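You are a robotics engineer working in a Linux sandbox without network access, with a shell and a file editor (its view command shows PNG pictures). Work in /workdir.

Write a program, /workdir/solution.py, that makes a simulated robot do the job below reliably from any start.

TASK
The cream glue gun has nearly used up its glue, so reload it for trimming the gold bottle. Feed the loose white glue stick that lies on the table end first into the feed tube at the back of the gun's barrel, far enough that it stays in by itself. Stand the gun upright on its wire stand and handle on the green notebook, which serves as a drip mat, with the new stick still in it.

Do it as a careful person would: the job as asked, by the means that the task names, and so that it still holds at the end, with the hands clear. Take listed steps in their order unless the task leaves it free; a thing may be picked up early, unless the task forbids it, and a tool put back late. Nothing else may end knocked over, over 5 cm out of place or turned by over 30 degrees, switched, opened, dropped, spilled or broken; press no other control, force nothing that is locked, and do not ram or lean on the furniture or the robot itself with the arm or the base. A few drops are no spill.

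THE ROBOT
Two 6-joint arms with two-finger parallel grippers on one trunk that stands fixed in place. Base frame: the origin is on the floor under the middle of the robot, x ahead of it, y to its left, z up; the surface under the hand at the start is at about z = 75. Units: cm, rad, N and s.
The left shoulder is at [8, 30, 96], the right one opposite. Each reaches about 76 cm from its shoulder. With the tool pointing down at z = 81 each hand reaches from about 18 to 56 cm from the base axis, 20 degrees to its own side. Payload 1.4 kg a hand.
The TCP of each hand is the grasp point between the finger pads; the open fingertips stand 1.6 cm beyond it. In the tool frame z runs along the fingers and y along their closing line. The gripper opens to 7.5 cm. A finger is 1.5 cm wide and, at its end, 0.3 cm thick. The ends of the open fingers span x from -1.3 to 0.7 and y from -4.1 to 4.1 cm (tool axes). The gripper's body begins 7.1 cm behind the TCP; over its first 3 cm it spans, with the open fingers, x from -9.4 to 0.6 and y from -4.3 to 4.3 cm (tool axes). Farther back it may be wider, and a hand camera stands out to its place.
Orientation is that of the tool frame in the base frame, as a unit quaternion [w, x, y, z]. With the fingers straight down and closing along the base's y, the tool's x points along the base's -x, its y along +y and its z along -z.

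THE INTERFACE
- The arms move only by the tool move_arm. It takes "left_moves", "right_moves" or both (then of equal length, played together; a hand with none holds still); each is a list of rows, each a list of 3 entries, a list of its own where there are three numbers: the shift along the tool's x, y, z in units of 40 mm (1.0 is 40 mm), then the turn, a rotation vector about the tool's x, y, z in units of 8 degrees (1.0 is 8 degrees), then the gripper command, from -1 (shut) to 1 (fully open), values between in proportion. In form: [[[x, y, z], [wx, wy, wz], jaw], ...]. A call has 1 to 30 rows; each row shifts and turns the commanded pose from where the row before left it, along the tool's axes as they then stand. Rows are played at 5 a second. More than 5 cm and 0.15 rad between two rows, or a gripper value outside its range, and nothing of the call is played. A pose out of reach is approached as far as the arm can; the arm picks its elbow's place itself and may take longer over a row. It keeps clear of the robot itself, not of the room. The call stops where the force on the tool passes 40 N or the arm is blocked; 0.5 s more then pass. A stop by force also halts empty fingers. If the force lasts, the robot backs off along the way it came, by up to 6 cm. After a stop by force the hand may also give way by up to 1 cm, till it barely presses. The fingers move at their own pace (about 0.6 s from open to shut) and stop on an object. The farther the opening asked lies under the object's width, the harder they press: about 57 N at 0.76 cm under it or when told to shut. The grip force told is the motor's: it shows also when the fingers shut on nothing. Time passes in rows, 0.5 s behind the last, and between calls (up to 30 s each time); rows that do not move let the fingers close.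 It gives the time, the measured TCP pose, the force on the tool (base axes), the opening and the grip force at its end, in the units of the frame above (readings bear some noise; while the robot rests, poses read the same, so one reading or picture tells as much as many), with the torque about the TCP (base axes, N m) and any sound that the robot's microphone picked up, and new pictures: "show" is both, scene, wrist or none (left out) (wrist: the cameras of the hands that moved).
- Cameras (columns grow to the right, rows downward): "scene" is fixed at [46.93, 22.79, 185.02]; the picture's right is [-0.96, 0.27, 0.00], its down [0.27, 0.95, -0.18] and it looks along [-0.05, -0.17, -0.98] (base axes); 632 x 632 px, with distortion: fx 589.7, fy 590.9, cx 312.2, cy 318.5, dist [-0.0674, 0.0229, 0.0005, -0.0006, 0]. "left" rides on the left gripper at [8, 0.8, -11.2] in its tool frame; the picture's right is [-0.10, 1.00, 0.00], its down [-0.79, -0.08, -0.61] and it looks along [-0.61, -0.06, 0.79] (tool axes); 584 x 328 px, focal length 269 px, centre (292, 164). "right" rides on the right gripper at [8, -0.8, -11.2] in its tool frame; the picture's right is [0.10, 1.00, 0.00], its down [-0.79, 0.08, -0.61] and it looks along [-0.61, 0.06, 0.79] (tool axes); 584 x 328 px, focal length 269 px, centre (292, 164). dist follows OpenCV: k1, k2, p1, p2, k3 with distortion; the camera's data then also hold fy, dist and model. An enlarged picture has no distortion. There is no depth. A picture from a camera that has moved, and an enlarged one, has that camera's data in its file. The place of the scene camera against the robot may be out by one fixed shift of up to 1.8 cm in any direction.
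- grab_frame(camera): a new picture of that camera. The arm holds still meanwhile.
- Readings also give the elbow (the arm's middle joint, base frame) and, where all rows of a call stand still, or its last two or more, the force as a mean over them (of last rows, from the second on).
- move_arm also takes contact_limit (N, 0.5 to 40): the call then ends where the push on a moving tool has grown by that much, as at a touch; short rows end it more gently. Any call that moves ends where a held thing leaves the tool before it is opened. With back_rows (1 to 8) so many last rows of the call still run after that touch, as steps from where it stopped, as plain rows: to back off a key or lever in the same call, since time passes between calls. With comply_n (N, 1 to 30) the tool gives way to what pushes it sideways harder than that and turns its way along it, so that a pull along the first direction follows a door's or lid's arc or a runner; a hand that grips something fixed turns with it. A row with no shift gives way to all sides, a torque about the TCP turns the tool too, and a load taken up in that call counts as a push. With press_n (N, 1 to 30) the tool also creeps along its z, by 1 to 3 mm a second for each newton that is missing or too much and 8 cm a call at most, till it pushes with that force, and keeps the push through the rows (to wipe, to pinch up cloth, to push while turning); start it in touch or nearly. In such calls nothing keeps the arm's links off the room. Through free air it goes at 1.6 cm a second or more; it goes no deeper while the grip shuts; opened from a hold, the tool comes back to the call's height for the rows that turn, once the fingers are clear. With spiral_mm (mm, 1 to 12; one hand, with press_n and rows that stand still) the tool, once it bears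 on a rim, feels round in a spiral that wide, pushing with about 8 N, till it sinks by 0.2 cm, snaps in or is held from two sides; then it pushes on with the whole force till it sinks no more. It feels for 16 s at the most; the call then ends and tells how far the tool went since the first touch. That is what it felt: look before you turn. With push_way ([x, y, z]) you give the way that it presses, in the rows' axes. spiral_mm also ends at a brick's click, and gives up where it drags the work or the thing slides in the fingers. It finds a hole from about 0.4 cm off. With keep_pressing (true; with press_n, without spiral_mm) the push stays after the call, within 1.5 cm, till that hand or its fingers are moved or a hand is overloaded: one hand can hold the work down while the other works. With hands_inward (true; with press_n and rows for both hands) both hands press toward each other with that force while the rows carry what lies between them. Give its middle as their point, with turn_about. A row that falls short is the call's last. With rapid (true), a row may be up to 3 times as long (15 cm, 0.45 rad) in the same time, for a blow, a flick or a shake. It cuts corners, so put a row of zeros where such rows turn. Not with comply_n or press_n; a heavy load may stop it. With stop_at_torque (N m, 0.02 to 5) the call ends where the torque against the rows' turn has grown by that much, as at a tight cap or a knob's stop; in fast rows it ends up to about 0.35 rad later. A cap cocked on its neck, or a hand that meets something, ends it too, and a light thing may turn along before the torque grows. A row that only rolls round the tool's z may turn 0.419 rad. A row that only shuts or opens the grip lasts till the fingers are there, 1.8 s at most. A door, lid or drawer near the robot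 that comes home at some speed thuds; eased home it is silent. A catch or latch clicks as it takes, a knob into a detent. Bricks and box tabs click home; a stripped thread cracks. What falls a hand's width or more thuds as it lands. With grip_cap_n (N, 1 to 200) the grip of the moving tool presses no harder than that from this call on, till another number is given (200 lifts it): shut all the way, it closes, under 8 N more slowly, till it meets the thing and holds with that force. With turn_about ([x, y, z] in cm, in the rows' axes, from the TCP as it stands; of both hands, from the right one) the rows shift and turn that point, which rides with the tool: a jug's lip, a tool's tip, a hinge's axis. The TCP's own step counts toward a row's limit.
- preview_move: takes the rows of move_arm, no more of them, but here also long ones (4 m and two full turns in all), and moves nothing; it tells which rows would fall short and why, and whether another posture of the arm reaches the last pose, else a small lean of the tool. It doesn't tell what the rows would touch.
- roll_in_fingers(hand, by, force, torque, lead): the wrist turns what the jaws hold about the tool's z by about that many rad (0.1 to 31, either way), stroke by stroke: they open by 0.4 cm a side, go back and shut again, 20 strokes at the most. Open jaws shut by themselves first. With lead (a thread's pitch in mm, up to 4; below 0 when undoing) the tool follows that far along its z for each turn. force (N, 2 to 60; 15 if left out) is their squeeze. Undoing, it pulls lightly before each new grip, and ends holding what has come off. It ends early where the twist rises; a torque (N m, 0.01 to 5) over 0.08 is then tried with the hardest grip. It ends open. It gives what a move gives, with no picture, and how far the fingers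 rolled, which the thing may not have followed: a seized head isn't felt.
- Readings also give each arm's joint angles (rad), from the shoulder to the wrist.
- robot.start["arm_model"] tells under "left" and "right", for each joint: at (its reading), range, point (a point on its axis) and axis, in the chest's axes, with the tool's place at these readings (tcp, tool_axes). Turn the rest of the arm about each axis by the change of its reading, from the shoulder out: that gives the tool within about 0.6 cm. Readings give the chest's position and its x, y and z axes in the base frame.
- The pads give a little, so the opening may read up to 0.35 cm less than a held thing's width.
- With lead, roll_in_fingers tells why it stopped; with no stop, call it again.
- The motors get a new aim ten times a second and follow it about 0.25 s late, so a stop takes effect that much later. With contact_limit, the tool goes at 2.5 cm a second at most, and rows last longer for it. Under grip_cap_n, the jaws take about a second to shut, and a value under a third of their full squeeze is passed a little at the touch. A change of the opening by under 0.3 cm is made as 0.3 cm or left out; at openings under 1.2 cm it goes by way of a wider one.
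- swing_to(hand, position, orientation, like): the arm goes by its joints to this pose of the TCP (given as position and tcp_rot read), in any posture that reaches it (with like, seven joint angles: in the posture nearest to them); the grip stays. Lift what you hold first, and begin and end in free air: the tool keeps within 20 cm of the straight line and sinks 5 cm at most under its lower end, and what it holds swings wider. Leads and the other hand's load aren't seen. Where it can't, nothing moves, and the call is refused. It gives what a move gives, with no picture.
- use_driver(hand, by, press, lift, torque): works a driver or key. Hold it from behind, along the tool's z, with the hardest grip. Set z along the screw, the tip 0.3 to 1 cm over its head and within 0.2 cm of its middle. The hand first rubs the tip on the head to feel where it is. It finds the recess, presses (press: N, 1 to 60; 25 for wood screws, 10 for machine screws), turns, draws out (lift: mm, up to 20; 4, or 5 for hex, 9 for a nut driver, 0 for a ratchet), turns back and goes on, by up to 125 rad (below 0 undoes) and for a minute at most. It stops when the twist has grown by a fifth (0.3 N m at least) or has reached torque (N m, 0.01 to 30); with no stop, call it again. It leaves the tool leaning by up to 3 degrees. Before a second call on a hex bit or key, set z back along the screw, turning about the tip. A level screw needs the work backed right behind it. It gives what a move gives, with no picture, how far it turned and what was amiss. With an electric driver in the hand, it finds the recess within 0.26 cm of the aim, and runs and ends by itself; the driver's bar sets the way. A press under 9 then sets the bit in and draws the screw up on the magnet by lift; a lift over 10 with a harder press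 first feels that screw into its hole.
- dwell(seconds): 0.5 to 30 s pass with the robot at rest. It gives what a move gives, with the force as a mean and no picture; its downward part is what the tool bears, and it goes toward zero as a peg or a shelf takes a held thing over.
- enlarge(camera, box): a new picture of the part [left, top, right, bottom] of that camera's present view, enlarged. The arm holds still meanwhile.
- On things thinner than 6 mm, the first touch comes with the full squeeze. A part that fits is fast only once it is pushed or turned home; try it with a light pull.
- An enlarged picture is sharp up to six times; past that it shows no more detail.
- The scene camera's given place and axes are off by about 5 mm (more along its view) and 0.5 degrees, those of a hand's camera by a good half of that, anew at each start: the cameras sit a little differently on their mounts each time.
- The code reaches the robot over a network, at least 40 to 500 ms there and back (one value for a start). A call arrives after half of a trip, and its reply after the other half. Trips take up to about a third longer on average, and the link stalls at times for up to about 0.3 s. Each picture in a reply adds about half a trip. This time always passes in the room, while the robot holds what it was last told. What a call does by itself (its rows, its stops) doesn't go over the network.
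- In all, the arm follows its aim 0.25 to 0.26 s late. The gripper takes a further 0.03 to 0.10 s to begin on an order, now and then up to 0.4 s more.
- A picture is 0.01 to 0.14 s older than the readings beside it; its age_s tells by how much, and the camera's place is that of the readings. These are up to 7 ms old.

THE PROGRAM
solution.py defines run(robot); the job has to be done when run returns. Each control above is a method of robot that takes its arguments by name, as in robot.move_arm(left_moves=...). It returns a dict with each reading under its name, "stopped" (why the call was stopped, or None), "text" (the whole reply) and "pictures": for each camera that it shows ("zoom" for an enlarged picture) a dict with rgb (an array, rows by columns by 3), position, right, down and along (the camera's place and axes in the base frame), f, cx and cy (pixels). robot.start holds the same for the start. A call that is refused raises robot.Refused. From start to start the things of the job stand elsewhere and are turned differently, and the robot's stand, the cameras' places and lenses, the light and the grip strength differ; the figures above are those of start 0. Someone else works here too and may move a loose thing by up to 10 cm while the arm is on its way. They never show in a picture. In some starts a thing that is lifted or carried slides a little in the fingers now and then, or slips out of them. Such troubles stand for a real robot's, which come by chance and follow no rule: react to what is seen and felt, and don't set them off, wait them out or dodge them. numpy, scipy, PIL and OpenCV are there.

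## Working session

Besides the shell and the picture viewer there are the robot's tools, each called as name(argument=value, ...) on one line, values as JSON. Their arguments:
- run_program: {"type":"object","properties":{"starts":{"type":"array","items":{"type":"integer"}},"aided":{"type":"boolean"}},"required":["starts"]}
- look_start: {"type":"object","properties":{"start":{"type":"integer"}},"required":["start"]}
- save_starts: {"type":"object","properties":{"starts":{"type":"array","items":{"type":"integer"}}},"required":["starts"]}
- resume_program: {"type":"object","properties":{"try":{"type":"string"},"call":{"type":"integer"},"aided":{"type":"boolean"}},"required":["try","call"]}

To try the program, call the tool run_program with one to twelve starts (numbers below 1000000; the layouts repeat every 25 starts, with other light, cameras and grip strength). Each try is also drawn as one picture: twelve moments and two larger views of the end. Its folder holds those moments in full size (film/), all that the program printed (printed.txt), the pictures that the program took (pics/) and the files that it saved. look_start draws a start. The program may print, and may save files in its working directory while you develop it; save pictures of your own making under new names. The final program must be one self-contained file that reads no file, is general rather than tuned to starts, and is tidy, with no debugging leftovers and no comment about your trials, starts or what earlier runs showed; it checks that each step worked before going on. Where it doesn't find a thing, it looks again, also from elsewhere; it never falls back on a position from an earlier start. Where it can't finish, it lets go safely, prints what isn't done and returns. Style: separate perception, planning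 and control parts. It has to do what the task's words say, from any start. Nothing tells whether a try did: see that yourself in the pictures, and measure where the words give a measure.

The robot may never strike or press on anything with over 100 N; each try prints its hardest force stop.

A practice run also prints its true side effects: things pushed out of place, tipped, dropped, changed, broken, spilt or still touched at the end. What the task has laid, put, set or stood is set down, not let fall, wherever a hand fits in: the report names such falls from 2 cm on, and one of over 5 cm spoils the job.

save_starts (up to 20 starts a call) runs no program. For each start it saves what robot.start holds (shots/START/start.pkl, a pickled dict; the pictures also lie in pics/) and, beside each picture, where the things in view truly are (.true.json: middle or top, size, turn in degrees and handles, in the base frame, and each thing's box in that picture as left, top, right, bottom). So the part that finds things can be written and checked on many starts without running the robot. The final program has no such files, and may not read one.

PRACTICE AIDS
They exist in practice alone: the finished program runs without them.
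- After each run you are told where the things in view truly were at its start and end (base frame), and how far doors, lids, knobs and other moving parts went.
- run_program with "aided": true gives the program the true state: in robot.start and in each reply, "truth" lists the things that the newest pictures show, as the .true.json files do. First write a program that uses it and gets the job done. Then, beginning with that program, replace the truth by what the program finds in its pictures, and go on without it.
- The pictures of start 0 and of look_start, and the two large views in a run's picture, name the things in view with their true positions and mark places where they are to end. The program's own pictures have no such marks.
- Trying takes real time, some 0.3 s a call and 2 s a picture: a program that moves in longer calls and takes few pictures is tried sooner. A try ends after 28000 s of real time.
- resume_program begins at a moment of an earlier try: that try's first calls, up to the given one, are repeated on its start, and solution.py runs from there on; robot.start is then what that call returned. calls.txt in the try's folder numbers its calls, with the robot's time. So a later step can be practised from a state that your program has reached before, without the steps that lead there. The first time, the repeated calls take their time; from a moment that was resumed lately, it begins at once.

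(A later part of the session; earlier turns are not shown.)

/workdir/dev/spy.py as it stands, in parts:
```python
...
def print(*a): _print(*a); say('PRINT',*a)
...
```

```bash
cd /workdir; sed -n 1480,1780p solution.py
```

```text
    CARRY_HEIGHT = 22.0     # lifts the cord clear of what it lies on

    def __init__(self, hand, eyes):
        self.hand, self.eyes = hand, eyes
        self.grip = None
        self.gun = None         # as the scene camera last saw it
        self.seen_from = None   # the tool's pose at that time
        self.resting = None     # the aim at which the hand just holds the gun on the ground
        self.places = []        # while the gun is lifted: where it can be put down

    def check_hold(self):
        if not self.hand.holding:
            raise Trouble("the glue gun has slipped out of the fingers")

    def tool_for(self, gun):
        """The tool's pose that puts the held gun there."""
        hold = self.grip.tool.p
        return self.seen_from.turned(turn_vector(gun.R @ self.gun.R.T)).shifted(gun(hold) - self.gun(hold))

    def sight(self, ground=None):
        """See how the gun lies in the hand; tells whether it showed. `ground` is the height that it rests at."""
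        now, then = self.hand.pose, self.seen_from
        expected = self.gun.turned(turn_vector(now.R @ then.R.T), self.gun(self.grip.tool.p)).shifted(now.p - then.p)
        if ground is not None:
            expected = expected.shifted(EZ * (ground - underside(expected)))
        seen = self.eyes.held_gun(expected, self.grip)
        self.gun, self.seen_from = seen or expected, now
        return seen is not None

    def take(self, gun, grip):
        """Grip the gun where it rests, without lifting it."""
        hand, hold = self.hand, grip.tool.p
        felt = ahead = gun      # in the frame of the hand's readings
        swing = plan_gun_swing(hand.model, gun, grip)
        self.gun, self.grip = gun, grip

        def tool(back):
            return (felt @ grip.tool).turned(EZ * swing).shifted(back * gun.R @ grip.way_in)

        hand.opening = grip.opening
        hand.rise(TABLE_Z + 19 - hand.pose.p[2])
        hand.move(hand.model.in_reach(tool(12).shifted(5 * EZ)))
        for back, reach, trust in ((12, 3.0, 1.0), (7, 1.0, 0.6)):
            short_of_it = hand.model.in_reach(tool(back))
            hand.move(short_of_it)
            hand.settle(short_of_it, tolerance=0.4)
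            ahead = need(self.eyes.gun_ahead(hand.side, ahead, reach), "the glue gun is not where it was")
            felt = felt.shifted(trust * (ahead(hold) - felt(hold)))
            swing = plan_gun_swing(hand.model, felt, grip)
        hand.move(tool(0), 1.5)
        hand.settle(tool(0))
        self.seen_from = hand.pose
        if not self.sight(underside(gun)) or np.linalg.norm(self.gun(hold) - gun(hold)) > 1.5:
            raise Trouble("the glue gun is not where it was")
        hand.set_opening(grip.width + 0.9)
        hand.set_opening(0)
        if abs(hand.gap - grip.width) > 0.6:
            raise Trouble("the fingers did not shut squarely on the gun")
        self.gun = gun.turned(EZ * swing, gun(hold))
        self.straighten(underside(gun))

    def straighten(self, ground):
        """Turn the hand until the gun rests squarely on the ground, which has this height."""
        for turns_left in (3, 2, 1, 0):
            seen = self.sight(ground)
            settled = at_rest(self.gun, ground)
            if not seen or not turns_left or self.gun.angle(settled) < 3 * DEG:
                break
            self.hand.nudge(self.tool_for(settled))
        self.resting = self.hand.aim

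    def bracing(self, force):
        """This hand and its aim for holding against a push; the table takes a part of it."""
        return self.hand, self.hand.pressing(self.resting, 0.6 * force * [1, 1, 0])

    def lift(self):
        """Take the gun off the ground, and make sure that the grip is as good as it was."""
        gap = self.hand.gap
        self.places = [at_rest(self.gun, underside(self.gun))]
        self.hand.rise(9, 2.0)
        self.check_hold()
        if self.hand.gap < gap - 0.4:
            raise Trouble("the glue gun has slid in the fingers")

    def carry_to(self, place):
        """Bring the lifted gun over this place, the higher the farther it has to go and turn."""
        hand, tool = self.hand, self.tool_for(place)
        self.places[1:] = [place]
        height = min(self.CARRY_HEIGHT, 7 + np.linalg.norm((tool.p - hand.pose.p)[:2]) + 7 * tool.angle(hand.pose))
        top = Pose([*hand.aim.p[:2], tool.p[2] + height], hand.aim.R)
        for pose in (top, tool.shifted(EZ * height), tool.shifted(EZ * 9)):
            hand.move(hand.model.in_reach(pose), 2.0)
            self.check_hold()
        self._hover(place)

    def _hover(self, place):
        """Hold the gun squarely a little over its place, however it hangs in the fingers."""
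        goal = place.shifted(3.5 * EZ)
        for _ in range(4):
            seen = self.sight()
            offset = np.linalg.norm(self.gun(FEET) - goal(FEET), axis=1).max()
            if seen and self.gun.angle(goal) < 3 * DEG and offset < 0.8:
                return
            self.hand.settle(self.tool_for(goal), tolerance=0.3, tries=3, most_lag=9)
            self.check_hold()

    def lower(self, place):
        """Let the gun down until it sinks no more. Pressing it down would drag its stand, which folds."""
        hand, tool = self.hand, self.tool_for(place)
        stalls = 0
        for _ in range(20):
            height = hand.pose.p[2]
            hand.nudge(Pose([*tool.p[:2], height - 0.7], tool.R))
            self.check_hold()
            stalls = stalls + 1 if height - hand.pose.p[2] < 0.2 else 0
            if stalls >= (1 if hand.pose.p[2] < tool.p[2] + 1.5 else 2):
                break
        hand.press(hand.pose, -EZ)
        if abs(hand.pose.p[2] - tool.p[2]) > 3.5:
            raise Trouble("the gun did not come to rest at the height of its place")
        self.sight(underside(place))
        self.resting = hand.aim

    def shift_to(self, place):
        self.lift()
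        self.carry_to(place)
        self.lower(place)
        self.places = []

    def let_go(self):
        """Take the strain off the resting gun, open the fingers and draw them off it."""
        hand = self.hand
        self.places = []
        if hand.holding:
            hand.press(hand.pose, -1.5 * EZ)
            hand.set_opening(hand.gap + 0.6)
        elif hand.opening == 0:
            hand.rise(3, 1.2)
        hand.set_opening(self.grip.opening)
        if hand.pose.p[2] < TABLE_Z + 16:
            hand.move(hand.model.in_reach(hand.aim.shifted(self.gun.R @ self.grip.way_out)), 1.2)
        self.grip = None
        hand.park()

    def retire(self):
        """Put the gun on the nearest known place if it is lifted, and take the hand out of the way."""
        if self.grip is None:
            return
        if self.hand.holding and self.places:
            place = min(self.places, key=self.hand.pose.distance)
            with suppress(Trouble):
                self.carry_to(place)
                self.lower(place)
        self.let_go()


# ======================================================================================
# The job
# ======================================================================================

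class Job:
    """Looks how things stand, does what is still missing, and looks again."""

    ROUNDS = 16
    FIRM_DEPTH = 3.3

    def __init__(self, robot):
        self.failures = (Trouble, robot.Refused)
        left, right = Hand(robot, "left"), Hand(robot, "right")
        self.eyes = Eyes(Cameras(robot, [left, right]))
        self.holder, self.helper = GunHand(left, self.eyes), GunHand(right, self.eyes)
        self.feeder = StickHand(right, self.eyes)
        self.found_at = None    # where the gun was at first
        self.pushes = 0         # how often the stick was pushed into the tube
        self.depth = None       # of the new stick in the tube, once it is there
        self.stood_at = None    # where the gun was let go on the notebook

    @property
    def is_loaded(self):
        """The stick is well down the tube, or as far as several pushes got it."""
        return bool(self.depth) and (self.depth > self.FIRM_DEPTH or self.pushes >= 3)

    def run(self):
        troubles = []
        for _ in range(self.ROUNDS):
            try:
                if self.work():
                    print(f"Done: the stick is {self.depth:.1f} cm deep in the gun, which stands on the notebook.")
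                    return
            except self.failures as trouble:
                print(f"Trouble: {trouble}.")
                for worker in (self.helper, self.feeder, self.holder):
                    with suppress(*self.failures):
                        worker.retire()
                troubles.append(str(trouble))
                if troubles.count(troubles[-1]) == self.ROUNDS // 2:
                    break
        print("Not done:", "the gun was not seen to stand on the notebook." if self.depth else
              "the stick is not in the gun, and the gun is not on the notebook.")

    def work(self):
        """One round; tells whether it found nothing left to do."""
        eyes = self.eyes
        gun = (self.stood_at and eyes.gun_at(self.stood_at)) or eyes.find_gun()
        self.found_at, self.stood_at = self.found_at or gun, None
        if not stands(gun):
            self.right_gun(gun)
            return False
        self.depth = eyes.stick_depth(gun) if self.pushes else None
        if self.is_loaded:
            book = eyes.find_book()
            if room_on_book(book, gun(GUN_HOLD)) > 0 and gun.p[2] < book.p[2] - 0.5:
                gun = need(eyes.gun_at(gun.shifted(EZ * BOOK_HEIGHT)), "the glue gun is not where it was")
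            if room_on_book(book, gun(FEET)) > 0.3:
                if gun.R[2, 1] < -3.5 * DEG:
                    raise Trouble("the gun's wire stand has folded")
                return True
            self.holder.take(gun, TOP_GRIP)
        else:
            self.load(gun)
        self.stand_gun()
        return False

    def right_gun(self, gun):
        """Stand the fallen gun up, or lay it where that can be done."""
        arm, other_arm = self.holder.hand.model, self.helper.hand.model
        taker, grip, place = plan_righting(arm, other_arm, gun, self.eyes.find_free_spots(gun, self.found_at))
        worker = self.holder if taker is arm else self.helper
        worker.take(gun, grip)
        worker.shift_to(place)
        worker.let_go()

    def other_place(self, gun):
        spots = self.eyes.find_free_spots(gun, self.found_at)
        return plan_feed_place(self.holder.hand.model, self.feeder.hand.model, gun, spots)

    def free_stick(self, gun):
        """The lying stick. If it can't be seen or got at, the gun is moved aside for the next round."""
        try:
            return self.feeder.find(gun, GUN)
        except Trouble:
            place = self.other_place(gun)
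            if place.distance(gun) > 7:
                self.holder.take(gun, TOP_GRIP)
                self.holder.shift_to(place)
            raise

    def load(self, gun):
        """Feed the stick into the standing gun, which the other hand holds against the push."""
        holder, feeder = self.holder, self.feeder
        if self.depth:
            holder.take(gun, TOP_GRIP)
        elif gun.inverse()(self.free_stick(gun).p)[1] > -11:    # the holding hand would be in the way
            feeder.pick(gun, GUN)
            feeder.hand.park()
            holder.take(gun, TOP_GRIP)
        else:
            holder.take(gun, TOP_GRIP)
            feeder.pick(holder.gun, GUN + [TOP_GRIP.hand])
        if ease_of_feeding(feeder.hand.model, holder.gun) < 0.15:
            holder.shift_to(self.other_place(gun))
        while not self.is_loaded:
            resting = feeder.regrip(holder.gun, self.depth) if self.depth else feeder.enter(holder.gun)
            self.pushes += 1
            feeder.push(resting, holder)
            feeder.leave_stick()
            holder.sight(underside(holder.gun))
            self.depth = self.eyes.stick_depth(holder.gun)
            need(self.depth, "the stick did not stay in the feed tube")
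        feeder.retire()

    def stand_gun(self):
        """Carry the held gun to the notebook, and let go once it stands well on it."""
        holder, eyes = self.holder, self.eyes
        book = eyes.find_book()
        stand = plan_stand(holder.hand.model, book, holder.gun.yaw)
        holder.lift()
        for least_room in (0.8, 0.8, 0.5, 0.4):
            holder.carry_to(stand)
            if self.fits(stand, eyes.book_at(book), least_room):
                holder.lower(stand)
                if self.fits(holder.gun, eyes.book_at(book), least_room):
                    holder.let_go()
                    self.stood_at = Pose.level(*holder.gun.p[:2], book.p[2], holder.gun.yaw)
                    return
            book = eyes.find_book()
            stand = plan_stand(holder.hand.model, book, holder.gun.yaw)
        raise Trouble("the gun does not come to stand squarely on the notebook")

    @staticmethod
    def fits(gun, book, least_room):
        return (book is not None and gun.tilt < 7 * DEG and room_on_book(book, gun(FEET)) > least_room
                and room_on_book(book, gun(NOZZLE)) > 8 * (least_room - 0.8))


def run(robot):
    Job(robot).run()
```

run_program(starts=[13,14,15,16,17,18,19,20,21,22,23,24], aided=false)

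```text
start 13: the program ran to its end; ended at 163 s after 112 calls; force stops 0; side effects: none; picture: runs/029_start13/film.png
truly, at the start (base frame, cm): glue stick middle [50.0, -22.0, 75.5], turned 0.0 degrees; glue gun feed tube top [57.0, -1.2, 84.9], turned 0.0 degrees; glue gun middle [57.0, -2.3, 81.4], turned -90.0 degrees; notebook middle [44.7, 28.7, 75.6], turned 160.0 degrees; wooden gift tag middle [64.5, -34.0, 75.1], turned -78.0 degrees; heat switch middle [55.3, -4.5, 82.0], slid to 0.0 (shut 0.0, open 0.6); box lid middle [67.5, -46.0, 80.2], turned -84.0 degrees; glue gun trigger middle [57.0, -3.4, 79.4], slid to -0.0 (shut 0.0, open 1.4); wire stand middle [57.0, 4.2, 76.0], turned to -0.0 degrees (shut 0.0, open 62.0); gift box middle [67.5, -46.0, 77.6], turned -84.0 degrees; red satin ribbon middle [70.0, -21.6, 75.2], its own corners [[58.4, -20.2, 75.0], [58.7, -23.9, 75.0], [81.4, -22.5, 75.7], [81.4, -19.2, 75.1]], 100% lying open; silver rhinestone strip middle [70.2, 13.0, 75.1], its own corners [[59.6, 16.7, 75.1], [59.2, 15.2, 75.1], [81.1, 10.1, 75.1], [81.5, 11.6, 75.1]], 100% lying open; gold rhinestone strip middle [71.4, -15.9, 75.1], its own corners [[60.1, -16.8, 75.1], [60.3, -18.2, 75.1], [82.9, -15.7, 75.1], [82.7, -14.2, 75.1]], 100% lying open; gold rosette middle [77.5, -26.0, 75.4], turned -80.0 degrees; glue stick cup middle [66.5, -58.5, 78.0], turned -90.0 degrees; silver rosette middle [80.0, -30.5, 75.4], turned -60.0 degrees
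truly, at the end (base frame, cm): glue stick middle [47.8, 31.1, 88.8], turned -98.0 degrees; glue gun feed tube top [44.5, 28.3, 86.2], turned 131.0 degrees; glue gun middle [45.3, 29.0, 82.7], turned 41.0 degrees; notebook middle [44.7, 28.7, 75.6], turned 160.0 degrees; heat switch middle [48.0, 29.2, 83.3], slid to 0.0 (shut 0.0, open 0.6); glue gun trigger middle [46.1, 29.8, 80.7], slid to -0.0 (shut 0.0, open 1.4); wire stand middle [40.4, 24.7, 77.3], turned to 0.8 degrees (shut 0.0, open 62.0); box lid middle [67.5, -46.0, 80.2], turned -84.0 degrees
truly, parts that move: heat switch slides from 0 (shut) to 6 (open) mm: 0 at the start, 0 to 0 on the way, 0 at the end; glue gun trigger slides from 0 (shut) to 14 (open) mm: -0 at the start, -0 to -0 on the way, -0 at the end; wire stand turns from 0 (shut) to 62 (open) degrees: -0 at the start, -0 to 1 on the way, 0.8 at the end
Done: the stick is 3.9 cm deep in the gun, which stands on the notebook.

start 14: the program ran to its end; ended at 150 s after 118 calls; force stops 0; side effects: none; picture: runs/029_start14/film.png
truly, at the start (base frame, cm): glue stick middle [55.0, -27.0, 75.5], turned 0.0 degrees; glue gun feed tube top [62.0, -6.2, 84.9], turned 0.0 degrees; glue gun middle [62.0, -7.3, 81.4], turned -90.0 degrees; notebook middle [71.3, 35.8, 75.7], turned -82.0 degrees; glue gun trigger middle [62.0, -8.4, 79.4], slid to -0.0 (shut 0.0, open 1.4); wooden gift tag middle [69.5, -39.0, 75.1], turned -78.0 degrees; red satin ribbon middle [75.0, -26.6, 75.2], its own corners [[63.4, -25.2, 75.0], [63.7, -28.9, 75.0], [86.4, -27.5, 75.7], [86.4, -24.2, 75.1]], 100% lying open; wire stand middle [62.0, -0.8, 76.0], turned to -0.0 degrees (shut 0.0, open 62.0); box lid middle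 [72.5, -51.0, 80.2], turned -84.0 degrees; gold rhinestone strip middle [76.4, -20.9, 75.1], its own corners [[65.1, -21.8, 75.1], [65.3, -23.2, 75.1], [87.9, -20.7, 75.1], [87.7, -19.2, 75.1]], 100% lying open; gift box middle [72.5, -51.0, 77.6], turned -84.0 degrees; silver rhinestone strip middle [75.2, 8.0, 75.1], its own corners [[64.6, 11.7, 75.1], [64.2, 10.2, 75.1], [86.1, 5.1, 75.1], [86.5, 6.6, 75.1]], 100% lying open; gold rosette middle [82.5, -31.0, 75.4], turned -80.0 degrees
truly, at the end (base frame, cm): glue stick middle [75.5, 34.5, 88.8], turned 163.0 degrees; glue gun feed tube top [71.2, 35.9, 86.2], turned 70.0 degrees; glue gun middle [72.3, 35.5, 82.7], turned -20.0 degrees; notebook middle [71.3, 35.8, 75.7], turned -82.0 degrees; wire stand middle [66.2, 37.7, 77.3], turned to -0.0 degrees (shut 0.0, open 62.0)
truly, parts that move: glue gun trigger slides from 0 (shut) to 14 (open) mm: -0 at the start, -0 to -0 on the way, -0 at the end; wire stand turns from 0 (shut) to 62 (open) degrees: -0 at the start, -0 to 0.5 on the way, -0 at the end; heat switch slides from 0 (shut) to 6 (open) mm: 0 at the start, 0 to 0 on the way, 0 at the end; dial turns from 0 (shut) to 355 (open) degrees: 0 at the start, 0 to 0 on the way, 0 at the end
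Done: the stick is 4.8 cm deep in the gun, which stands on the notebook.

start 15: the program ran to its end; ended at 163 s after 123 calls; force stops 0; side effects: none; picture: runs/029_start15/film.png
truly, at the start (base frame, cm): glue stick middle [55.0, -22.0, 75.5], turned 0.0 degrees; glue gun feed tube top [62.0, -1.2, 84.9], turned 0.0 degrees; glue gun middle [62.0, -2.3, 81.4], turned -90.0 degrees; notebook middle [53.3, 41.6, 75.6], turned 94.0 degrees; wooden gift tag middle [69.5, -34.0, 75.1], turned -78.0 degrees; heat switch middle [60.3, -4.5, 82.0], slid to 0.0 (shut 0.0, open 0.6); glue gun trigger middle [62.0, -3.4, 79.4], slid to -0.0 (shut 0.0, open 1.4); wire stand middle [62.0, 4.2, 76.0], turned to -0.0 degrees (shut 0.0, open 62.0); box lid middle [72.5, -46.0, 80.2], turned -84.0 degrees; gift box middle [72.5, -46.0, 77.6], turned -84.0 degrees; red satin ribbon middle [75.0, -21.6, 75.2], its own corners [[63.4, -20.2, 75.0], [63.7, -23.9, 75.0], [86.4, -22.5, 75.7], [86.4, -19.2, 75.1]], 100% lying open; gold rhinestone strip middle [76.4, -15.9, 75.1], its own corners [[65.1, -16.8, 75.1], [65.3, -18.2, 75.1], [87.9, -15.7, 75.1], [87.7, -14.2, 75.1]], 100% lying open; silver rhinestone strip middle [75.2, 13.0, 75.1], its own corners [[64.6, 16.7, 75.1], [64.2, 15.2, 75.1], [86.1, 10.1, 75.1], [86.5, 11.6, 75.1]], 100% lying open; glue stick cup middle [71.5, -58.5, 78.0], turned -90.0 degrees; gold rosette middle [82.5, -26.0, 75.4], turned -80.0 degrees
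truly, at the end (base frame, cm): glue stick middle [57.1, 40.4, 88.8], turned 55.0 degrees; glue gun feed tube top [53.1, 42.3, 86.2], turned 65.0 degrees; glue gun middle [54.1, 41.8, 82.7], turned -25.0 degrees; notebook middle [53.3, 41.6, 75.6], turned 94.0 degrees; wire stand middle [48.2, 44.5, 77.3], turned to -0.0 degrees (shut 0.0, open 62.0); heat switch middle [55.4, 39.4, 83.3], slid to 0.0 (shut 0.0, open 0.6); glue gun trigger middle [55.2, 41.3, 80.7], slid to -0.0 (shut 0.0, open 1.4)
truly, parts that move: heat switch slides from 0 (shut) to 6 (open) mm: 0 at the start, 0 to 0 on the way, 0 at the end; glue gun trigger slides from 0 (shut) to 14 (open) mm: -0 at the start, -0 to -0 on the way, -0 at the end; wire stand turns from 0 (shut) to 62 (open) degrees: -0 at the start, -0 to 0.4 on the way, -0 at the end; dial turns from 0 (shut) to 355 (open) degrees: 0 at the start, 0 to 0 on the way, 0 at the end
Done: the stick is 3.9 cm deep in the gun, which stands on the notebook.

start 16: the program ran to its end; ended at 226 s after 199 calls; force stops 0; side effects: none; picture: runs/029_start16/film.png
truly, at the start (base frame, cm): glue stick middle [50.0, -22.0, 75.5], turned 0.0 degrees; glue gun feed tube top [57.0, -1.2, 84.9], turned 0.0 degrees; glue gun middle [57.0, -2.3, 81.4], turned -90.0 degrees; notebook middle [51.1, 33.8, 75.6], turned -165.0 degrees; wooden gift tag middle [64.5, -34.0, 75.1], turned -78.0 degrees; heat switch middle [55.3, -4.5, 82.0], slid to 0.0 (shut 0.0, open 0.6); glue gun trigger middle [57.0, -3.4, 79.4], slid to -0.0 (shut 0.0, open 1.4); wire stand middle [57.0, 4.2, 76.0], turned to -0.0 degrees (shut 0.0, open 62.0); box lid middle [67.5, -46.0, 80.2], turned -84.0 degrees; red satin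 ribbon middle [70.0, -21.6, 75.2], its own corners [[58.4, -20.2, 75.0], [58.7, -23.9, 75.0], [81.4, -22.5, 75.7], [81.4, -19.2, 75.1]], 100% lying open; gift box middle [67.5, -46.0, 77.6], turned -84.0 degrees; silver rhinestone strip middle [70.2, 13.0, 75.1], its own corners [[59.6, 16.7, 75.1], [59.2, 15.2, 75.1], [81.1, 10.1, 75.1], [81.5, 11.6, 75.1]], 100% lying open; gold rhinestone strip middle [71.4, -15.9, 75.1], its own corners [[60.1, -16.8, 75.1], [60.3, -18.2, 75.1], [82.9, -15.7, 75.1], [82.7, -14.2, 75.1]], 100% lying open; gold rosette middle [77.5, -26.0, 75.4], turned -80.0 degrees; glue stick cup middle [66.5, -58.5, 78.0], turned -90.0 degrees
truly, at the end (base frame, cm): glue stick middle [53.9, 30.7, 88.8], turned -127.0 degrees; glue gun feed tube top [50.9, 33.8, 86.2], turned 42.0 degrees; glue gun middle [51.6, 33.0, 82.7], turned -48.0 degrees; notebook middle [51.1, 33.8, 75.6], turned -165.0 degrees; wire stand middle [47.3, 37.8, 77.3], turned to -0.0 degrees (shut 0.0, open 62.0); heat switch middle [51.9, 30.2, 83.3], slid to 0.0 (shut 0.0, open 0.6); glue gun trigger middle [52.4, 32.1, 80.7], slid to -0.0 (shut 0.0, open 1.4); box lid middle [67.5, -46.0, 80.2], turned -84.0 degrees; wooden gift tag middle [64.5, -34.0, 75.1], turned -78.0 degrees; gift box middle [67.5, -46.0, 77.6], turned -84.0 degrees
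truly, parts that move: heat switch slides from 0 (shut) to 6 (open) mm: 0 at the start, 0 to 0 on the way, 0 at the end; glue gun trigger slides from 0 (shut) to 14 (open) mm: -0 at the start, -0 to -0 on the way, -0 at the end; wire stand turns from 0 (shut) to 62 (open) degrees: -0 at the start, -0 to 0.3 on the way, -0 at the end; dial turns from 0 (shut) to 355 (open) degrees: 0 at the start, 0 to 0 on the way, 0 at the end
Trouble: the stick does not line up with the feed tube.
Done: the stick is 3.5 cm deep in the gun, which stands on the notebook.

start 17: the program ran to its end; ended at 133 s after 109 calls; force stops 0; side effects: none; picture: runs/029_start17/film.png
truly, at the start (base frame, cm): glue stick middle [50.0, -22.0, 75.5], turned 0.0 degrees; glue gun feed tube top [57.0, -1.2, 84.9], turned 0.0 degrees; glue gun middle [57.0, -2.3, 81.4], turned -90.0 degrees; notebook middle [47.3, 42.3, 75.6], turned 167.0 degrees; wooden gift tag middle [64.5, -34.0, 75.1], turned -78.0 degrees; heat switch middle [55.3, -4.5, 82.0], slid to 0.0 (shut 0.0, open 0.6); glue gun trigger middle [57.0, -3.4, 79.4], slid to -0.0 (shut 0.0, open 1.4); box lid middle [67.5, -46.0, 80.2], turned -84.0 degrees; wire stand middle [57.0, 4.2, 76.0], turned to -0.0 degrees (shut 0.0, open 62.0); red satin ribbon middle [70.0, -21.6, 75.2], its own corners [[58.4, -20.2, 75.0], [58.7, -23.9, 75.0], [81.4, -22.5, 75.7], [81.4, -19.2, 75.1]], 100% lying open; gift box middle [67.5, -46.0, 77.6], turned -84.0 degrees; gold rhinestone strip middle [71.4, -15.9, 75.1], its own corners [[60.1, -16.8, 75.1], [60.3, -18.2, 75.1], [82.9, -15.7, 75.1], [82.7, -14.2, 75.1]], 100% lying open; silver rhinestone strip middle [70.2, 13.0, 75.1], its own corners [[59.6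, 16.7, 75.1], [59.2, 15.2, 75.1], [81.1, 10.1, 75.1], [81.5, 11.6, 75.1]], 100% lying open; gold rosette middle [77.5, -26.0, 75.4], turned -80.0 degrees; glue stick cup middle [66.5, -58.5, 78.0], turned -90.0 degrees; silver rosette middle [80.0, -30.5, 75.4], turned -60.0 degrees
truly, at the end (base frame, cm): glue stick middle [49.9, 45.9, 88.9], turned -154.0 degrees; glue gun feed tube top [47.1, 42.5, 86.2], turned 139.0 degrees; glue gun middle [47.8, 43.3, 82.7], turned 49.0 degrees; notebook middle [47.3, 42.3, 75.6], turned 167.0 degrees; heat switch middle [50.5, 43.9, 83.3], slid to 0.0 (shut 0.0, open 0.6); glue gun trigger middle [48.5, 44.2, 80.7], slid to -0.0 (shut 0.0, open 1.4); wire stand middle [43.5, 38.4, 77.3], turned to -0.0 degrees (shut 0.0, open 62.0); box lid middle [67.5, -46.0, 80.2], turned -84.0 degrees; wooden gift tag middle [64.5, -34.0, 75.1], turned -78.0 degrees
truly, parts that move: heat switch slides from 0 (shut) to 6 (open) mm: 0 at the start, 0 to 0 on the way, 0 at the end; glue gun trigger slides from 0 (shut) to 14 (open) mm: -0 at the start, -0 to -0 on the way, -0 at the end; wire stand turns from 0 (shut) to 62 (open) degrees: -0 at the start, -0 to 0.4 on the way, -0 at the end; dial turns from 0 (shut) to 355 (open) degrees: 0 at the start, 0 to 0 on the way, 0 at the end
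Done: the stick is 3.8 cm deep in the gun, which stands on the notebook.

start 18: the program ran to its end; ended at 125 s after 113 calls; force stops 0; side effects: none; picture: runs/029_start18/film.png
truly, at the start (base frame, cm): glue stick middle [55.0, -27.0, 75.5], turned 0.0 degrees; glue gun feed tube top [62.0, -6.2, 84.9], turned 0.0 degrees; glue gun middle [62.0, -7.3, 81.4], turned -90.0 degrees; notebook middle [61.4, 37.6, 75.6], turned 56.0 degrees; heat switch middle [60.3, -9.5, 82.0], slid to 0.0 (shut 0.0, open 0.6); glue gun trigger middle [62.0, -8.4, 79.4], slid to -0.0 (shut 0.0, open 1.4); wooden gift tag middle [69.5, -39.0, 75.1], turned -78.0 degrees; red satin ribbon middle [75.0, -26.6, 75.2], its own corners [[63.4, -25.2, 75.0], [63.7, -28.9, 75.0], [86.4, -27.5, 75.7], [86.4, -24.2, 75.1]], 100% lying open; wire stand middle [62.0, -0.8, 76.0], turned to -0.0 degrees (shut 0.0, open 62.0); box lid middle [72.5, -51.0, 80.2], turned -84.0 degrees; gold rhinestone strip middle [76.4, -20.9, 75.1], its own corners [[65.1, -21.8, 75.1], [65.3, -23.2, 75.1], [87.9, -20.7, 75.1], [87.7, -19.2, 75.1]], 100% lying open; gift box middle [72.5, -51.0, 77.6], turned -84.0 degrees; silver rhinestone strip middle [75.2, 8.0, 75.1], its own corners [[64.6, 11.7, 75.1], [64.2, 10.2, 75.1], [86.1, 5.1, 75.1], [86.5, 6.6, 75.1]], 100% lying open; gold rosette middle [82.5, -31.0, 75.4], turned -80.0 degrees
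truly, at the end (base frame, cm): glue stick middle [65.9, 37.1, 88.8], turned 116.0 degrees; glue gun feed tube top [61.3, 37.6, 86.2], turned 84.0 degrees; glue gun middle [62.3, 37.5, 82.7], turned -6.0 degrees; notebook middle [61.4, 37.6, 75.6], turned 56.0 degrees; wire stand middle [55.9, 38.2, 77.3], turned to -0.0 degrees (shut 0.0, open 62.0); heat switch middle [64.4, 35.6, 83.3], slid to 0.0 (shut 0.0, open 0.6); glue gun trigger middle [63.5, 37.4, 80.7], slid to -0.0 (shut 0.0, open 1.4)
truly, parts that move: heat switch slides from 0 (shut) to 6 (open) mm: 0 at the start, 0 to 0 on the way, 0 at the end; glue gun trigger slides from 0 (shut) to 14 (open) mm: -0 at the start, -0 to -0 on the way, -0 at the end; wire stand turns from 0 (shut) to 62 (open) degrees: -0 at the start, -0 to 0.5 on the way, -0 at the end; dial turns from 0 (shut) to 355 (open) degrees: 0 at the start, 0 to 0 on the way, 0 at the end
Done: the stick is 3.5 cm deep in the gun, which stands on the notebook.

start 19: the program ran to its end; ended at 143 s after 110 calls; force stops 0; side effects: none; picture: runs/029_start19/film.png
truly, at the start (base frame, cm): glue stick middle [50.0, -22.0, 75.5], turned 0.0 degrees; glue gun feed tube top [57.0, -1.2, 84.9], turned 0.0 degrees; glue gun middle [57.0, -2.3, 81.4], turned -90.0 degrees; notebook middle [52.0, 38.5, 75.6], turned 94.0 degrees; wooden gift tag middle [64.5, -34.0, 75.1], turned -78.0 degrees; heat switch middle [55.3, -4.5, 82.0], slid to 0.0 (shut 0.0, open 0.6); glue gun trigger middle [57.0, -3.4, 79.4], slid to -0.0 (shut 0.0, open 1.4); box lid middle [67.5, -46.0, 80.2], turned -84.0 degrees; wire stand middle [57.0, 4.2, 76.0], turned to -0.0 degrees (shut 0.0, open 62.0); red satin ribbon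 middle [70.0, -21.6, 75.2], its own corners [[58.4, -20.2, 75.0], [58.7, -23.9, 75.0], [81.4, -22.5, 75.7], [81.4, -19.2, 75.1]], 100% lying open; gift box middle [67.5, -46.0, 77.6], turned -84.0 degrees; gold rhinestone strip middle [71.4, -15.9, 75.1], its own corners [[60.1, -16.8, 75.1], [60.3, -18.2, 75.1], [82.9, -15.7, 75.1], [82.7, -14.2, 75.1]], 100% lying open; silver rhinestone strip middle [70.2, 13.0, 75.1], its own corners [[59.6, 16.7, 75.1], [59.2, 15.2, 75.1], [81.1, 10.1, 75.1], [81.5, 11.6, 75.1]], 100% lying open; gold rosette middle [77.5, -26.0, 75.4], turned -80.0 degrees; glue stick cup middle [66.5, -58.5, 78.0], turned -90.0 degrees; silver rosette middle [80.0, -30.5, 75.4], turned -60.0 degrees
truly, at the end (base frame, cm): glue stick middle [56.0, 37.1, 88.8], turned 129.0 degrees; glue gun feed tube top [52.0, 39.0, 86.2], turned 65.0 degrees; glue gun middle [53.0, 38.5, 82.7], turned -25.0 degrees; notebook middle [52.0, 38.5, 75.6], turned 94.0 degrees; wire stand middle [47.1, 41.2, 77.3], turned to -0.0 degrees (shut 0.0, open 62.0); heat switch middle [54.3, 36.1, 83.3], slid to 0.0 (shut 0.0, open 0.6); glue gun trigger middle [54.1, 38.0, 80.7], slid to -0.0 (shut 0.0, open 1.4); box lid middle [67.5, -46.0, 80.2], turned -84.0 degrees; wooden gift tag middle [64.5, -34.0, 75.1], turned -78.0 degrees
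truly, parts that move: heat switch slides from 0 (shut) to 6 (open) mm: 0 at the start, 0 to 0 on the way, 0 at the end; glue gun trigger slides from 0 (shut) to 14 (open) mm: -0 at the start, -0 to -0 on the way, -0 at the end; wire stand turns from 0 (shut) to 62 (open) degrees: -0 at the start, -0 to 0.5 on the way, -0 at the end; dial turns from 0 (shut) to 355 (open) degrees: 0 at the start, 0 to 0 on the way, 0 at the end
Done: the stick is 3.8 cm deep in the gun, which stands on the notebook.

start 20: the program ran to its end; ended at 146 s after 137 calls; force stops 0; side effects: none; picture: runs/029_start20/film.png
truly, at the start (base frame, cm): glue stick middle [50.0, -27.0, 75.5], turned 0.0 degrees; glue gun feed tube top [57.0, -6.2, 84.9], turned 0.0 degrees; glue gun middle [57.0, -7.3, 81.4], turned -90.0 degrees; notebook middle [55.7, 28.8, 75.6], turned -39.0 degrees; glue gun trigger middle [57.0, -8.4, 79.4], slid to -0.0 (shut 0.0, open 1.4); wooden gift tag middle [64.5, -39.0, 75.1], turned -78.0 degrees; red satin ribbon middle [70.0, -26.6, 75.2], its own corners [[58.4, -25.2, 75.0], [58.7, -28.9, 75.0], [81.4, -27.5, 75.7], [81.4, -24.2, 75.1]], 100% lying open; gold rhinestone strip middle [71.4, -20.9, 75.1], its own corners [[60.1, -21.8, 75.1], [60.3, -23.2, 75.1], [82.9, -20.7, 75.1], [82.7, -19.2, 75.1]], 100% lying open; box lid middle [67.5, -51.0, 80.2], turned -84.0 degrees; wire stand middle [57.0, -0.8, 76.0], turned to -0.0 degrees (shut 0.0, open 62.0); gift box middle [67.5, -51.0, 77.6], turned -84.0 degrees; silver rhinestone strip middle [70.2, 8.0, 75.1], its own corners [[59.6, 11.7, 75.1], [59.2, 10.2, 75.1], [81.1, 5.1, 75.1], [81.5, 6.6, 75.1]], 100% lying open; glue stick cup middle [66.5, -63.5,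 78.0], turned -90.0 degrees
truly, at the end (base frame, cm): glue stick middle [60.3, 30.1, 88.7], turned 177.0 degrees; glue gun feed tube top [56.4, 28.4, 86.2], turned 114.0 degrees; glue gun middle [57.3, 28.8, 82.7], turned 24.0 degrees; notebook middle [55.7, 28.8, 75.6], turned -39.0 degrees; wire stand middle [51.4, 26.3, 77.3], turned to -0.0 degrees (shut 0.0, open 62.0); glue gun trigger middle [58.4, 29.3, 80.7], slid to -0.0 (shut 0.0, open 1.4); heat switch middle [60.1, 28.2, 83.3], slid to 0.0 (shut 0.0, open 0.6); box lid middle [67.5, -51.0, 80.2], turned -84.0 degrees; wooden gift tag middle [64.5, -39.0, 75.1], turned -78.0 degrees
truly, parts that move: glue gun trigger slides from 0 (shut) to 14 (open) mm: -0 at the start, -0 to -0 on the way, -0 at the end; wire stand turns from 0 (shut) to 62 (open) degrees: -0 at the start, -0 to 0.4 on the way, -0 at the end; heat switch slides from 0 (shut) to 6 (open) mm: 0 at the start, 0 to 0 on the way, 0 at the end; dial turns from 0 (shut) to 355 (open) degrees: 0 at the start, 0 to 0 on the way, 0 at the end
Trouble: the glue gun has slipped out of the fingers.
Done: the stick is 4.1 cm deep in the gun, which stands on the notebook.

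start 21: the program ran to its end; ended at 120 s after 109 calls; force stops 0; side effects: none; picture: runs/029_start21/film.png
truly, at the start (base frame, cm): glue stick middle [50.0, -27.0, 75.5], turned 0.0 degrees; glue gun feed tube top [57.0, -6.2, 84.9], turned 0.0 degrees; glue gun middle [57.0, -7.3, 81.4], turned -90.0 degrees; notebook middle [59.6, 31.3, 75.6], turned 67.0 degrees; glue gun trigger middle [57.0, -8.4, 79.4], slid to -0.0 (shut 0.0, open 1.4); wooden gift tag middle [64.5, -39.0, 75.1], turned -78.0 degrees; red satin ribbon middle [70.0, -26.6, 75.2], its own corners [[58.4, -25.2, 75.0], [58.7, -28.9, 75.0], [81.4, -27.5, 75.7], [81.4, -24.2, 75.1]], 100% lying open; gold rhinestone strip middle [71.4, -20.9, 75.1], its own corners [[60.1, -21.8, 75.1], [60.3, -23.2, 75.1], [82.9, -20.7, 75.1], [82.7, -19.2, 75.1]], 100% lying open; box lid middle [67.5, -51.0, 80.2], turned -84.0 degrees; wire stand middle [57.0, -0.8, 76.0], turned to -0.0 degrees (shut 0.0, open 62.0); gift box middle [67.5, -51.0, 77.6], turned -84.0 degrees; silver rhinestone strip middle [70.2, 8.0, 75.1], its own corners [[59.6, 11.7, 75.1], [59.2, 10.2, 75.1], [81.1, 5.1, 75.1], [81.5, 6.6, 75.1]], 100% lying open; gold rosette middle [77.5, -31.0, 75.4], turned -80.0 degrees; silver rosette middle [80.0, -35.5, 75.4], turned -60.0 degrees; glue stick cup middle [66.5, -63.5, 78.0], turned -90.0 degrees
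truly, at the end (base frame, cm): glue stick middle [62.4, 28.4, 88.8], turned 105.0 degrees; glue gun feed tube top [59.7, 31.8, 86.2], turned 39.0 degrees; glue gun middle [60.3, 30.9, 82.7], turned -51.0 degrees; notebook middle [59.6, 31.3, 75.6], turned 67.0 degrees; wire stand middle [56.3, 36.0, 77.3], turned to -0.0 degrees (shut 0.0, open 62.0); heat switch middle [60.4, 28.2, 83.3], slid to 0.0 (shut 0.0, open 0.6); glue gun trigger middle [61.1, 30.0, 80.7], slid to -0.0 (shut 0.0, open 1.4); box lid middle [67.5, -51.0, 80.2], turned -84.0 degrees; wooden gift tag middle [64.5, -39.0, 75.1], turned -78.0 degrees
truly, parts that move: glue gun trigger slides from 0 (shut) to 14 (open) mm: -0 at the start, -0 to -0 on the way, -0 at the end; wire stand turns from 0 (shut) to 62 (open) degrees: -0 at the start, -0 to 0.1 on the way, -0 at the end; heat switch slides from 0 (shut) to 6 (open) mm: 0 at the start, 0 to 0 on the way, 0 at the end; dial turns from 0 (shut) to 355 (open) degrees: 0 at the start, 0 to 0 on the way, 0 at the end
Done: the stick is 3.7 cm deep in the gun, which stands on the notebook.

start 22: the program ran to its end; ended at 160 s after 141 calls; force stops 0; side effects: none; picture: runs/029_start22/film.png
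truly, at the start (base frame, cm): glue stick middle [50.0, -27.0, 75.5], turned 0.0 degrees; glue gun feed tube top [57.0, -6.2, 84.9], turned 0.0 degrees; glue gun middle [57.0, -7.3, 81.4], turned -90.0 degrees; notebook middle [46.6, 24.9, 75.6], turned 123.0 degrees; glue gun trigger middle [57.0, -8.4, 79.4], slid to -0.0 (shut 0.0, open 1.4); wooden gift tag middle [64.5, -39.0, 75.1], turned -78.0 degrees; red satin ribbon middle [70.0, -26.6, 75.2], its own corners [[58.4, -25.2, 75.0], [58.7, -28.9, 75.0], [81.4, -27.5, 75.7], [81.4, -24.2, 75.1]], 100% lying open; gold rhinestone strip middle [71.4, -20.9, 75.1], its own corners [[60.1, -21.8, 75.1], [60.3, -23.2, 75.1], [82.9, -20.7, 75.1], [82.7, -19.2, 75.1]], 100% lying open; box lid middle [67.5, -51.0, 80.2], turned -84.0 degrees; wire stand middle [57.0, -0.8, 76.0], turned to -0.0 degrees (shut 0.0, open 62.0); gift box middle [67.5, -51.0, 77.6], turned -84.0 degrees; silver rhinestone strip middle [70.2, 8.0, 75.1], its own corners [[59.6, 11.7, 75.1], [59.2, 10.2, 75.1], [81.1, 5.1, 75.1], [81.5, 6.6, 75.1]], 100% lying open; glue stick cup middle [66.5, -63.5, 78.0], turned -90.0 degrees
truly, at the end (base frame, cm): glue stick middle [51.1, 25.8, 88.8], turned 137.0 degrees; glue gun feed tube top [46.6, 25.1, 86.2], turned 96.0 degrees; glue gun middle [47.7, 25.2, 82.7], turned 6.0 degrees; notebook middle [46.6, 24.9, 75.6], turned 123.0 degrees; heat switch middle [50.1, 23.8, 83.3], slid to 0.0 (shut 0.0, open 0.6); glue gun trigger middle [48.9, 25.3, 80.7], slid to -0.0 (shut 0.0, open 1.4); wire stand middle [41.3, 24.5, 77.3], turned to -0.0 degrees (shut 0.0, open 62.0); box lid middle [67.5, -51.0, 80.2], turned -84.0 degrees; wooden gift tag middle [64.5, -39.0, 75.1], turned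 -78.0 degrees
truly, parts that move: glue gun trigger slides from 0 (shut) to 14 (open) mm: -0 at the start, -0 to -0 on the way, -0 at the end; wire stand turns from 0 (shut) to 62 (open) degrees: -0 at the start, -0 to 0.7 on the way, -0 at the end; heat switch slides from 0 (shut) to 6 (open) mm: 0 at the start, 0 to 0 on the way, 0 at the end
Trouble: the glue stick is not in the fingers.
Done: the stick is 3.6 cm deep in the gun, which stands on the notebook.

start 23: the program ran to its end; ended at 148 s after 112 calls; force stops 0; side effects: none; picture: runs/029_start23/film.png
truly, at the start (base frame, cm): glue stick middle [50.0, -22.0, 75.5], turned 0.0 degrees; glue gun feed tube top [57.0, -1.2, 84.9], turned 0.0 degrees; glue gun middle [57.0, -2.3, 81.4], turned -90.0 degrees; notebook middle [46.4, 28.5, 75.6], turned 112.0 degrees; wooden gift tag middle [64.5, -34.0, 75.1], turned -78.0 degrees; heat switch middle [55.3, -4.5, 82.0], slid to 0.0 (shut 0.0, open 0.6); box lid middle [67.5, -46.0, 80.2], turned -84.0 degrees; glue gun trigger middle [57.0, -3.4, 79.4], slid to -0.0 (shut 0.0, open 1.4); wire stand middle [57.0, 4.2, 76.0], turned to -0.0 degrees (shut 0.0, open 62.0); gift box middle [67.5, -46.0, 77.6], turned -84.0 degrees; red satin ribbon middle [70.0, -21.6, 75.2], its own corners [[58.4, -20.2, 75.0], [58.7, -23.9, 75.0], [81.4, -22.5, 75.7], [81.4, -19.2, 75.1]], 100% lying open; gold rhinestone strip middle [71.4, -15.9, 75.1], its own corners [[60.1, -16.8, 75.1], [60.3, -18.2, 75.1], [82.9, -15.7, 75.1], [82.7, -14.2, 75.1]], 100% lying open; silver rhinestone strip middle [70.2, 13.0, 75.1], its own corners [[59.6, 16.7, 75.1], [59.2, 15.2, 75.1], [81.1, 10.1, 75.1], [81.5, 11.6, 75.1]], 100% lying open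; gold rosette middle [77.5, -26.0, 75.4], turned -80.0 degrees; glue stick cup middle [66.5, -58.5, 78.0], turned -90.0 degrees; silver rosette middle [80.0, -30.5, 75.4], turned -60.0 degrees
truly, at the end (base frame, cm): glue stick middle [51.3, 28.2, 88.9], turned 143.0 degrees; glue gun feed tube top [46.9, 28.7, 86.2], turned 83.0 degrees; glue gun middle [48.0, 28.6, 82.7], turned -7.0 degrees; notebook middle [46.4, 28.5, 75.6], turned 112.0 degrees; wire stand middle [41.6, 29.3, 77.3], turned to -0.0 degrees (shut 0.0, open 62.0); heat switch middle [50.0, 26.6, 83.3], slid to 0.0 (shut 0.0, open 0.6); glue gun trigger middle [49.1, 28.4, 80.7], slid to -0.0 (shut 0.0, open 1.4); box lid middle [67.5, -46.0, 80.2], turned -84.0 degrees; wooden gift tag middle [64.5, -34.0, 75.1], turned -78.0 degrees
truly, parts that move: heat switch slides from 0 (shut) to 6 (open) mm: 0 at the start, 0 to 0 on the way, 0 at the end; glue gun trigger slides from 0 (shut) to 14 (open) mm: -0 at the start, -0 to -0 on the way, -0 at the end; wire stand turns from 0 (shut) to 62 (open) degrees: -0 at the start, -0 to 0.6 on the way, -0 at the end
Done: the stick is 3.5 cm deep in the gun, which stands on the notebook.

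start 24: the program ran to its end; ended at 175 s after 134 calls; force stops 0; side effects: none; picture: runs/029_start24/film.png
truly, at the start (base frame, cm): glue stick middle [55.0, -27.0, 75.5], turned 0.0 degrees; glue gun feed tube top [62.0, -6.2, 84.9], turned 0.0 degrees; glue gun middle [62.0, -7.3, 81.4], turned -90.0 degrees; notebook middle [67.3, 37.7, 75.6], turned 95.0 degrees; glue gun trigger middle [62.0, -8.4, 79.4], slid to -0.0 (shut 0.0, open 1.4); wooden gift tag middle [69.5, -39.0, 75.1], turned -78.0 degrees; red satin ribbon middle [75.0, -26.6, 75.2], its own corners [[63.4, -25.2, 75.0], [63.7, -28.9, 75.0], [86.4, -27.5, 75.7], [86.4, -24.2, 75.1]], 100% lying open; wire stand middle [62.0, -0.8, 76.0], turned to -0.0 degrees (shut 0.0, open 62.0); box lid middle [72.5, -51.0, 80.2], turned -84.0 degrees; gold rhinestone strip middle [76.4, -20.9, 75.1], its own corners [[65.1, -21.8, 75.1], [65.3, -23.2, 75.1], [87.9, -20.7, 75.1], [87.7, -19.2, 75.1]], 100% lying open; gift box middle [72.5, -51.0, 77.6], turned -84.0 degrees; silver rhinestone strip middle [75.2, 8.0, 75.1], its own corners [[64.6, 11.7, 75.1], [64.2, 10.2, 75.1], [86.1, 5.1, 75.1], [86.5, 6.6, 75.1]], 100% lying open; gold rosette middle [82.5, -31.0, 75.4], turned -80.0 degrees
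truly, at the end (base frame, cm): glue stick middle [68.8, 36.0, 88.8], turned 67.0 degrees; glue gun feed tube top [64.7, 37.8, 86.2], turned 67.0 degrees; glue gun middle [65.7, 37.4, 82.7], turned -23.0 degrees; notebook middle [67.3, 37.7, 75.6], turned 95.0 degrees; wire stand middle [59.8, 39.9, 77.3], turned to -0.0 degrees (shut 0.0, open 62.0); heat switch middle [67.1, 35.0, 83.3], slid to 0.0 (shut 0.0, open 0.6); glue gun trigger middle [66.8, 36.9, 80.7], slid to -0.0 (shut 0.0, open 1.4)
truly, parts that move: glue gun trigger slides from 0 (shut) to 14 (open) mm: -0 at the start, -0 to -0 on the way, -0 at the end; wire stand turns from 0 (shut) to 62 (open) degrees: -0 at the start, -0 to 0.3 on the way, -0 at the end; heat switch slides from 0 (shut) to 6 (open) mm: 0 at the start, 0 to 0 on the way, 0 at the end; dial turns from 0 (shut) to 355 (open) degrees: 0 at the start, 0 to 0 on the way, 0 at the end
Trouble: the notebook is out of reach.
Done: the stick is 3.9 cm deep in the gun, which stands on the notebook.
```

```bash
cd /workdir
python3 - <<'E'
import numpy as np
D={13:([47.8,31.1,88.8],[44.5,28.3,86.2],131,[44.7,28.7],160),
14:([75.5,34.5,88.8],[71.2,35.9,86.2],70,[71.3,35.8],-82),
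15:([57.1,40.4,88.8],[53.1,42.3,86.2],65,[53.3,41.6],94),
16:([53.9,30.7,88.8],[50.9,33.8,86.2],42,[51.1,33.8],-165),
17:([49.9,45.9,88.9],[47.1,42.5,86.2],139,[47.3,42.3],167),
18:([65.9,37.1,88.8],[61.3,37.6,86.2],84,[61.4,37.6],56),
19:([56.0,37.1,88.8],[52.0,39.0,86.2],65,[52.0,38.5],94),
20:([60.3,30.1,88.7],[56.4,28.4,86.2],114,[55.7,28.8],-39),
21:([62.4,28.4,88.8],[59.7,31.8,86.2],39,[59.6,31.3],67),
22:([51.1,25.8,88.8],[46.6,25.1,86.2],96,[46.6,24.9],123),
23:([51.3,28.2,88.9],[46.9,28.7,86.2],83,[46.4,28.5],112),
24:([68.8,36.0,88.8],[64.7,37.8,86.2],67,[67.3,37.7],95)}
for k,(s,t,yaw,b,by) in D.items():
    s,t=np.array(s),np.array(t)
    depth=9-np.linalg.norm(s-t)
    a=np.radians(yaw); R=np.array([[np.cos(a),-np.sin(a)],[np.sin(a),np.cos(a)]])
    origin=t[:2]-R@[0,4*np.cos(np.radians(31))]
    pts=np.array([[-2.7,8.75],[2.7,8.75],[-1,-5.6],[1,-5.6],[0,14.2]])@R.T+origin
    c=np.radians(by); B=np.array([[np.cos(c),-np.sin(c)],[np.sin(c),np.cos(c)]])
    loc=np.abs((pts-b)@B)
    room=(np.array([7.3,10.5])-loc).min(axis=1)
    print(k,'depth %.2f feet %.1f nozzle %.1f'%(depth,room[:4].min(),room[4]))
E
for s in 16 20 22 24; do echo == $s; ls runs/029_start$s; done; cat runs/029_start24/calls.txt | cut -c1-150 | tail -70
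```

```text
13 depth 3.95 feet 2.1 nozzle 0.6
14 depth 3.78 feet 2.1 nozzle 0.9
15 depth 3.86 feet 1.6 nozzle 0.9
16 depth 3.96 feet 2.1 nozzle 0.9
17 depth 3.83 feet 1.9 nozzle 1.1
18 depth 3.69 feet 2.1 nozzle 0.9
19 depth 3.86 feet 1.9 nozzle 1.1
20 depth 4.07 feet 1.5 nozzle 1.0
21 depth 3.94 feet 1.9 nozzle 0.9
22 depth 3.76 feet 1.9 nozzle 1.0
23 depth 3.81 feet 1.6 nozzle 1.6
24 depth 3.82 feet 2.0 nozzle -1.6
== 16
calls.txt
film
film.png
pics
printed.txt
solution.py
== 20
calls.txt
film
film.png
pics
printed.txt
solution.py
== 22
calls.txt
film
film.png
pics
printed.txt
solution.py
== 24
calls.txt
film
film.png
pics
printed.txt
solution.py
65 72.8 s move_arm
66 74.6 s move_arm
67 75.8 s move_arm
68 75.9 s enlarge
69 76.1 s enlarge
70 77.8 s move_arm
71 77.9 s enlarge
72 78.0 s enlarge
73 79.7 s move_arm
74 80.9 s move_arm
75 82.0 s move_arm
76 82.1 s enlarge
77 82.3 s enlarge
78 84.9 s move_arm
79 86.8 s move_arm
80 88.2 s move_arm
81 89.8 s move_arm
82 91.2 s move_arm
83 91.3 s enlarge
84 91.6 s enlarge
85 95.2 s move_arm
86 95.3 s grab_frame
87 95.5 s enlarge
88 97.4 s move_arm
89 99.8 s move_arm
90 104.9 s move_arm
91 106.9 s move_arm
92 107.0 s enlarge
93 113.5 s move_arm
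94 113.7 s enlarge
95 118.7 s enlarge
96 118.9 s grab_frame
97 119.1 s enlarge
98 120.1 s move_arm
99 120.2 s grab_frame
100 120.4 s enlarge
101 122.6 s move_arm
102 122.7 s grab_frame
103 122.9 s enlarge
104 123.9 s move_arm
105 124.0 s grab_frame
106 124.2 s enlarge
107 126.4 s move_arm
108 127.2 s move_arm
109 128.3 s move_arm
110 129.3 s move_arm
111 129.4 s enlarge
112 135.3 s move_arm
113 136.3 s move_arm
114 136.4 s enlarge
115 142.2 s move_arm
116 143.1 s move_arm
117 143.9 s move_arm
118 144.0 s enlarge
119 149.9 s move_arm
120 150.8 s move_arm
121 153.6 s move_arm
122 153.8 s enlarge
123 160.9 s move_arm
124 162.1 s move_arm
125 163.5 s move_arm
126 166.0 s move_arm
127 167.0 s move_arm
128 170.3 s move_arm
129 170.4 s grab_frame
130 173.3 s enlarge
131 173.7 s enlarge
132 173.9 s grab_frame
133 174.2 s enlarge
134 174.4 s enlarge
```

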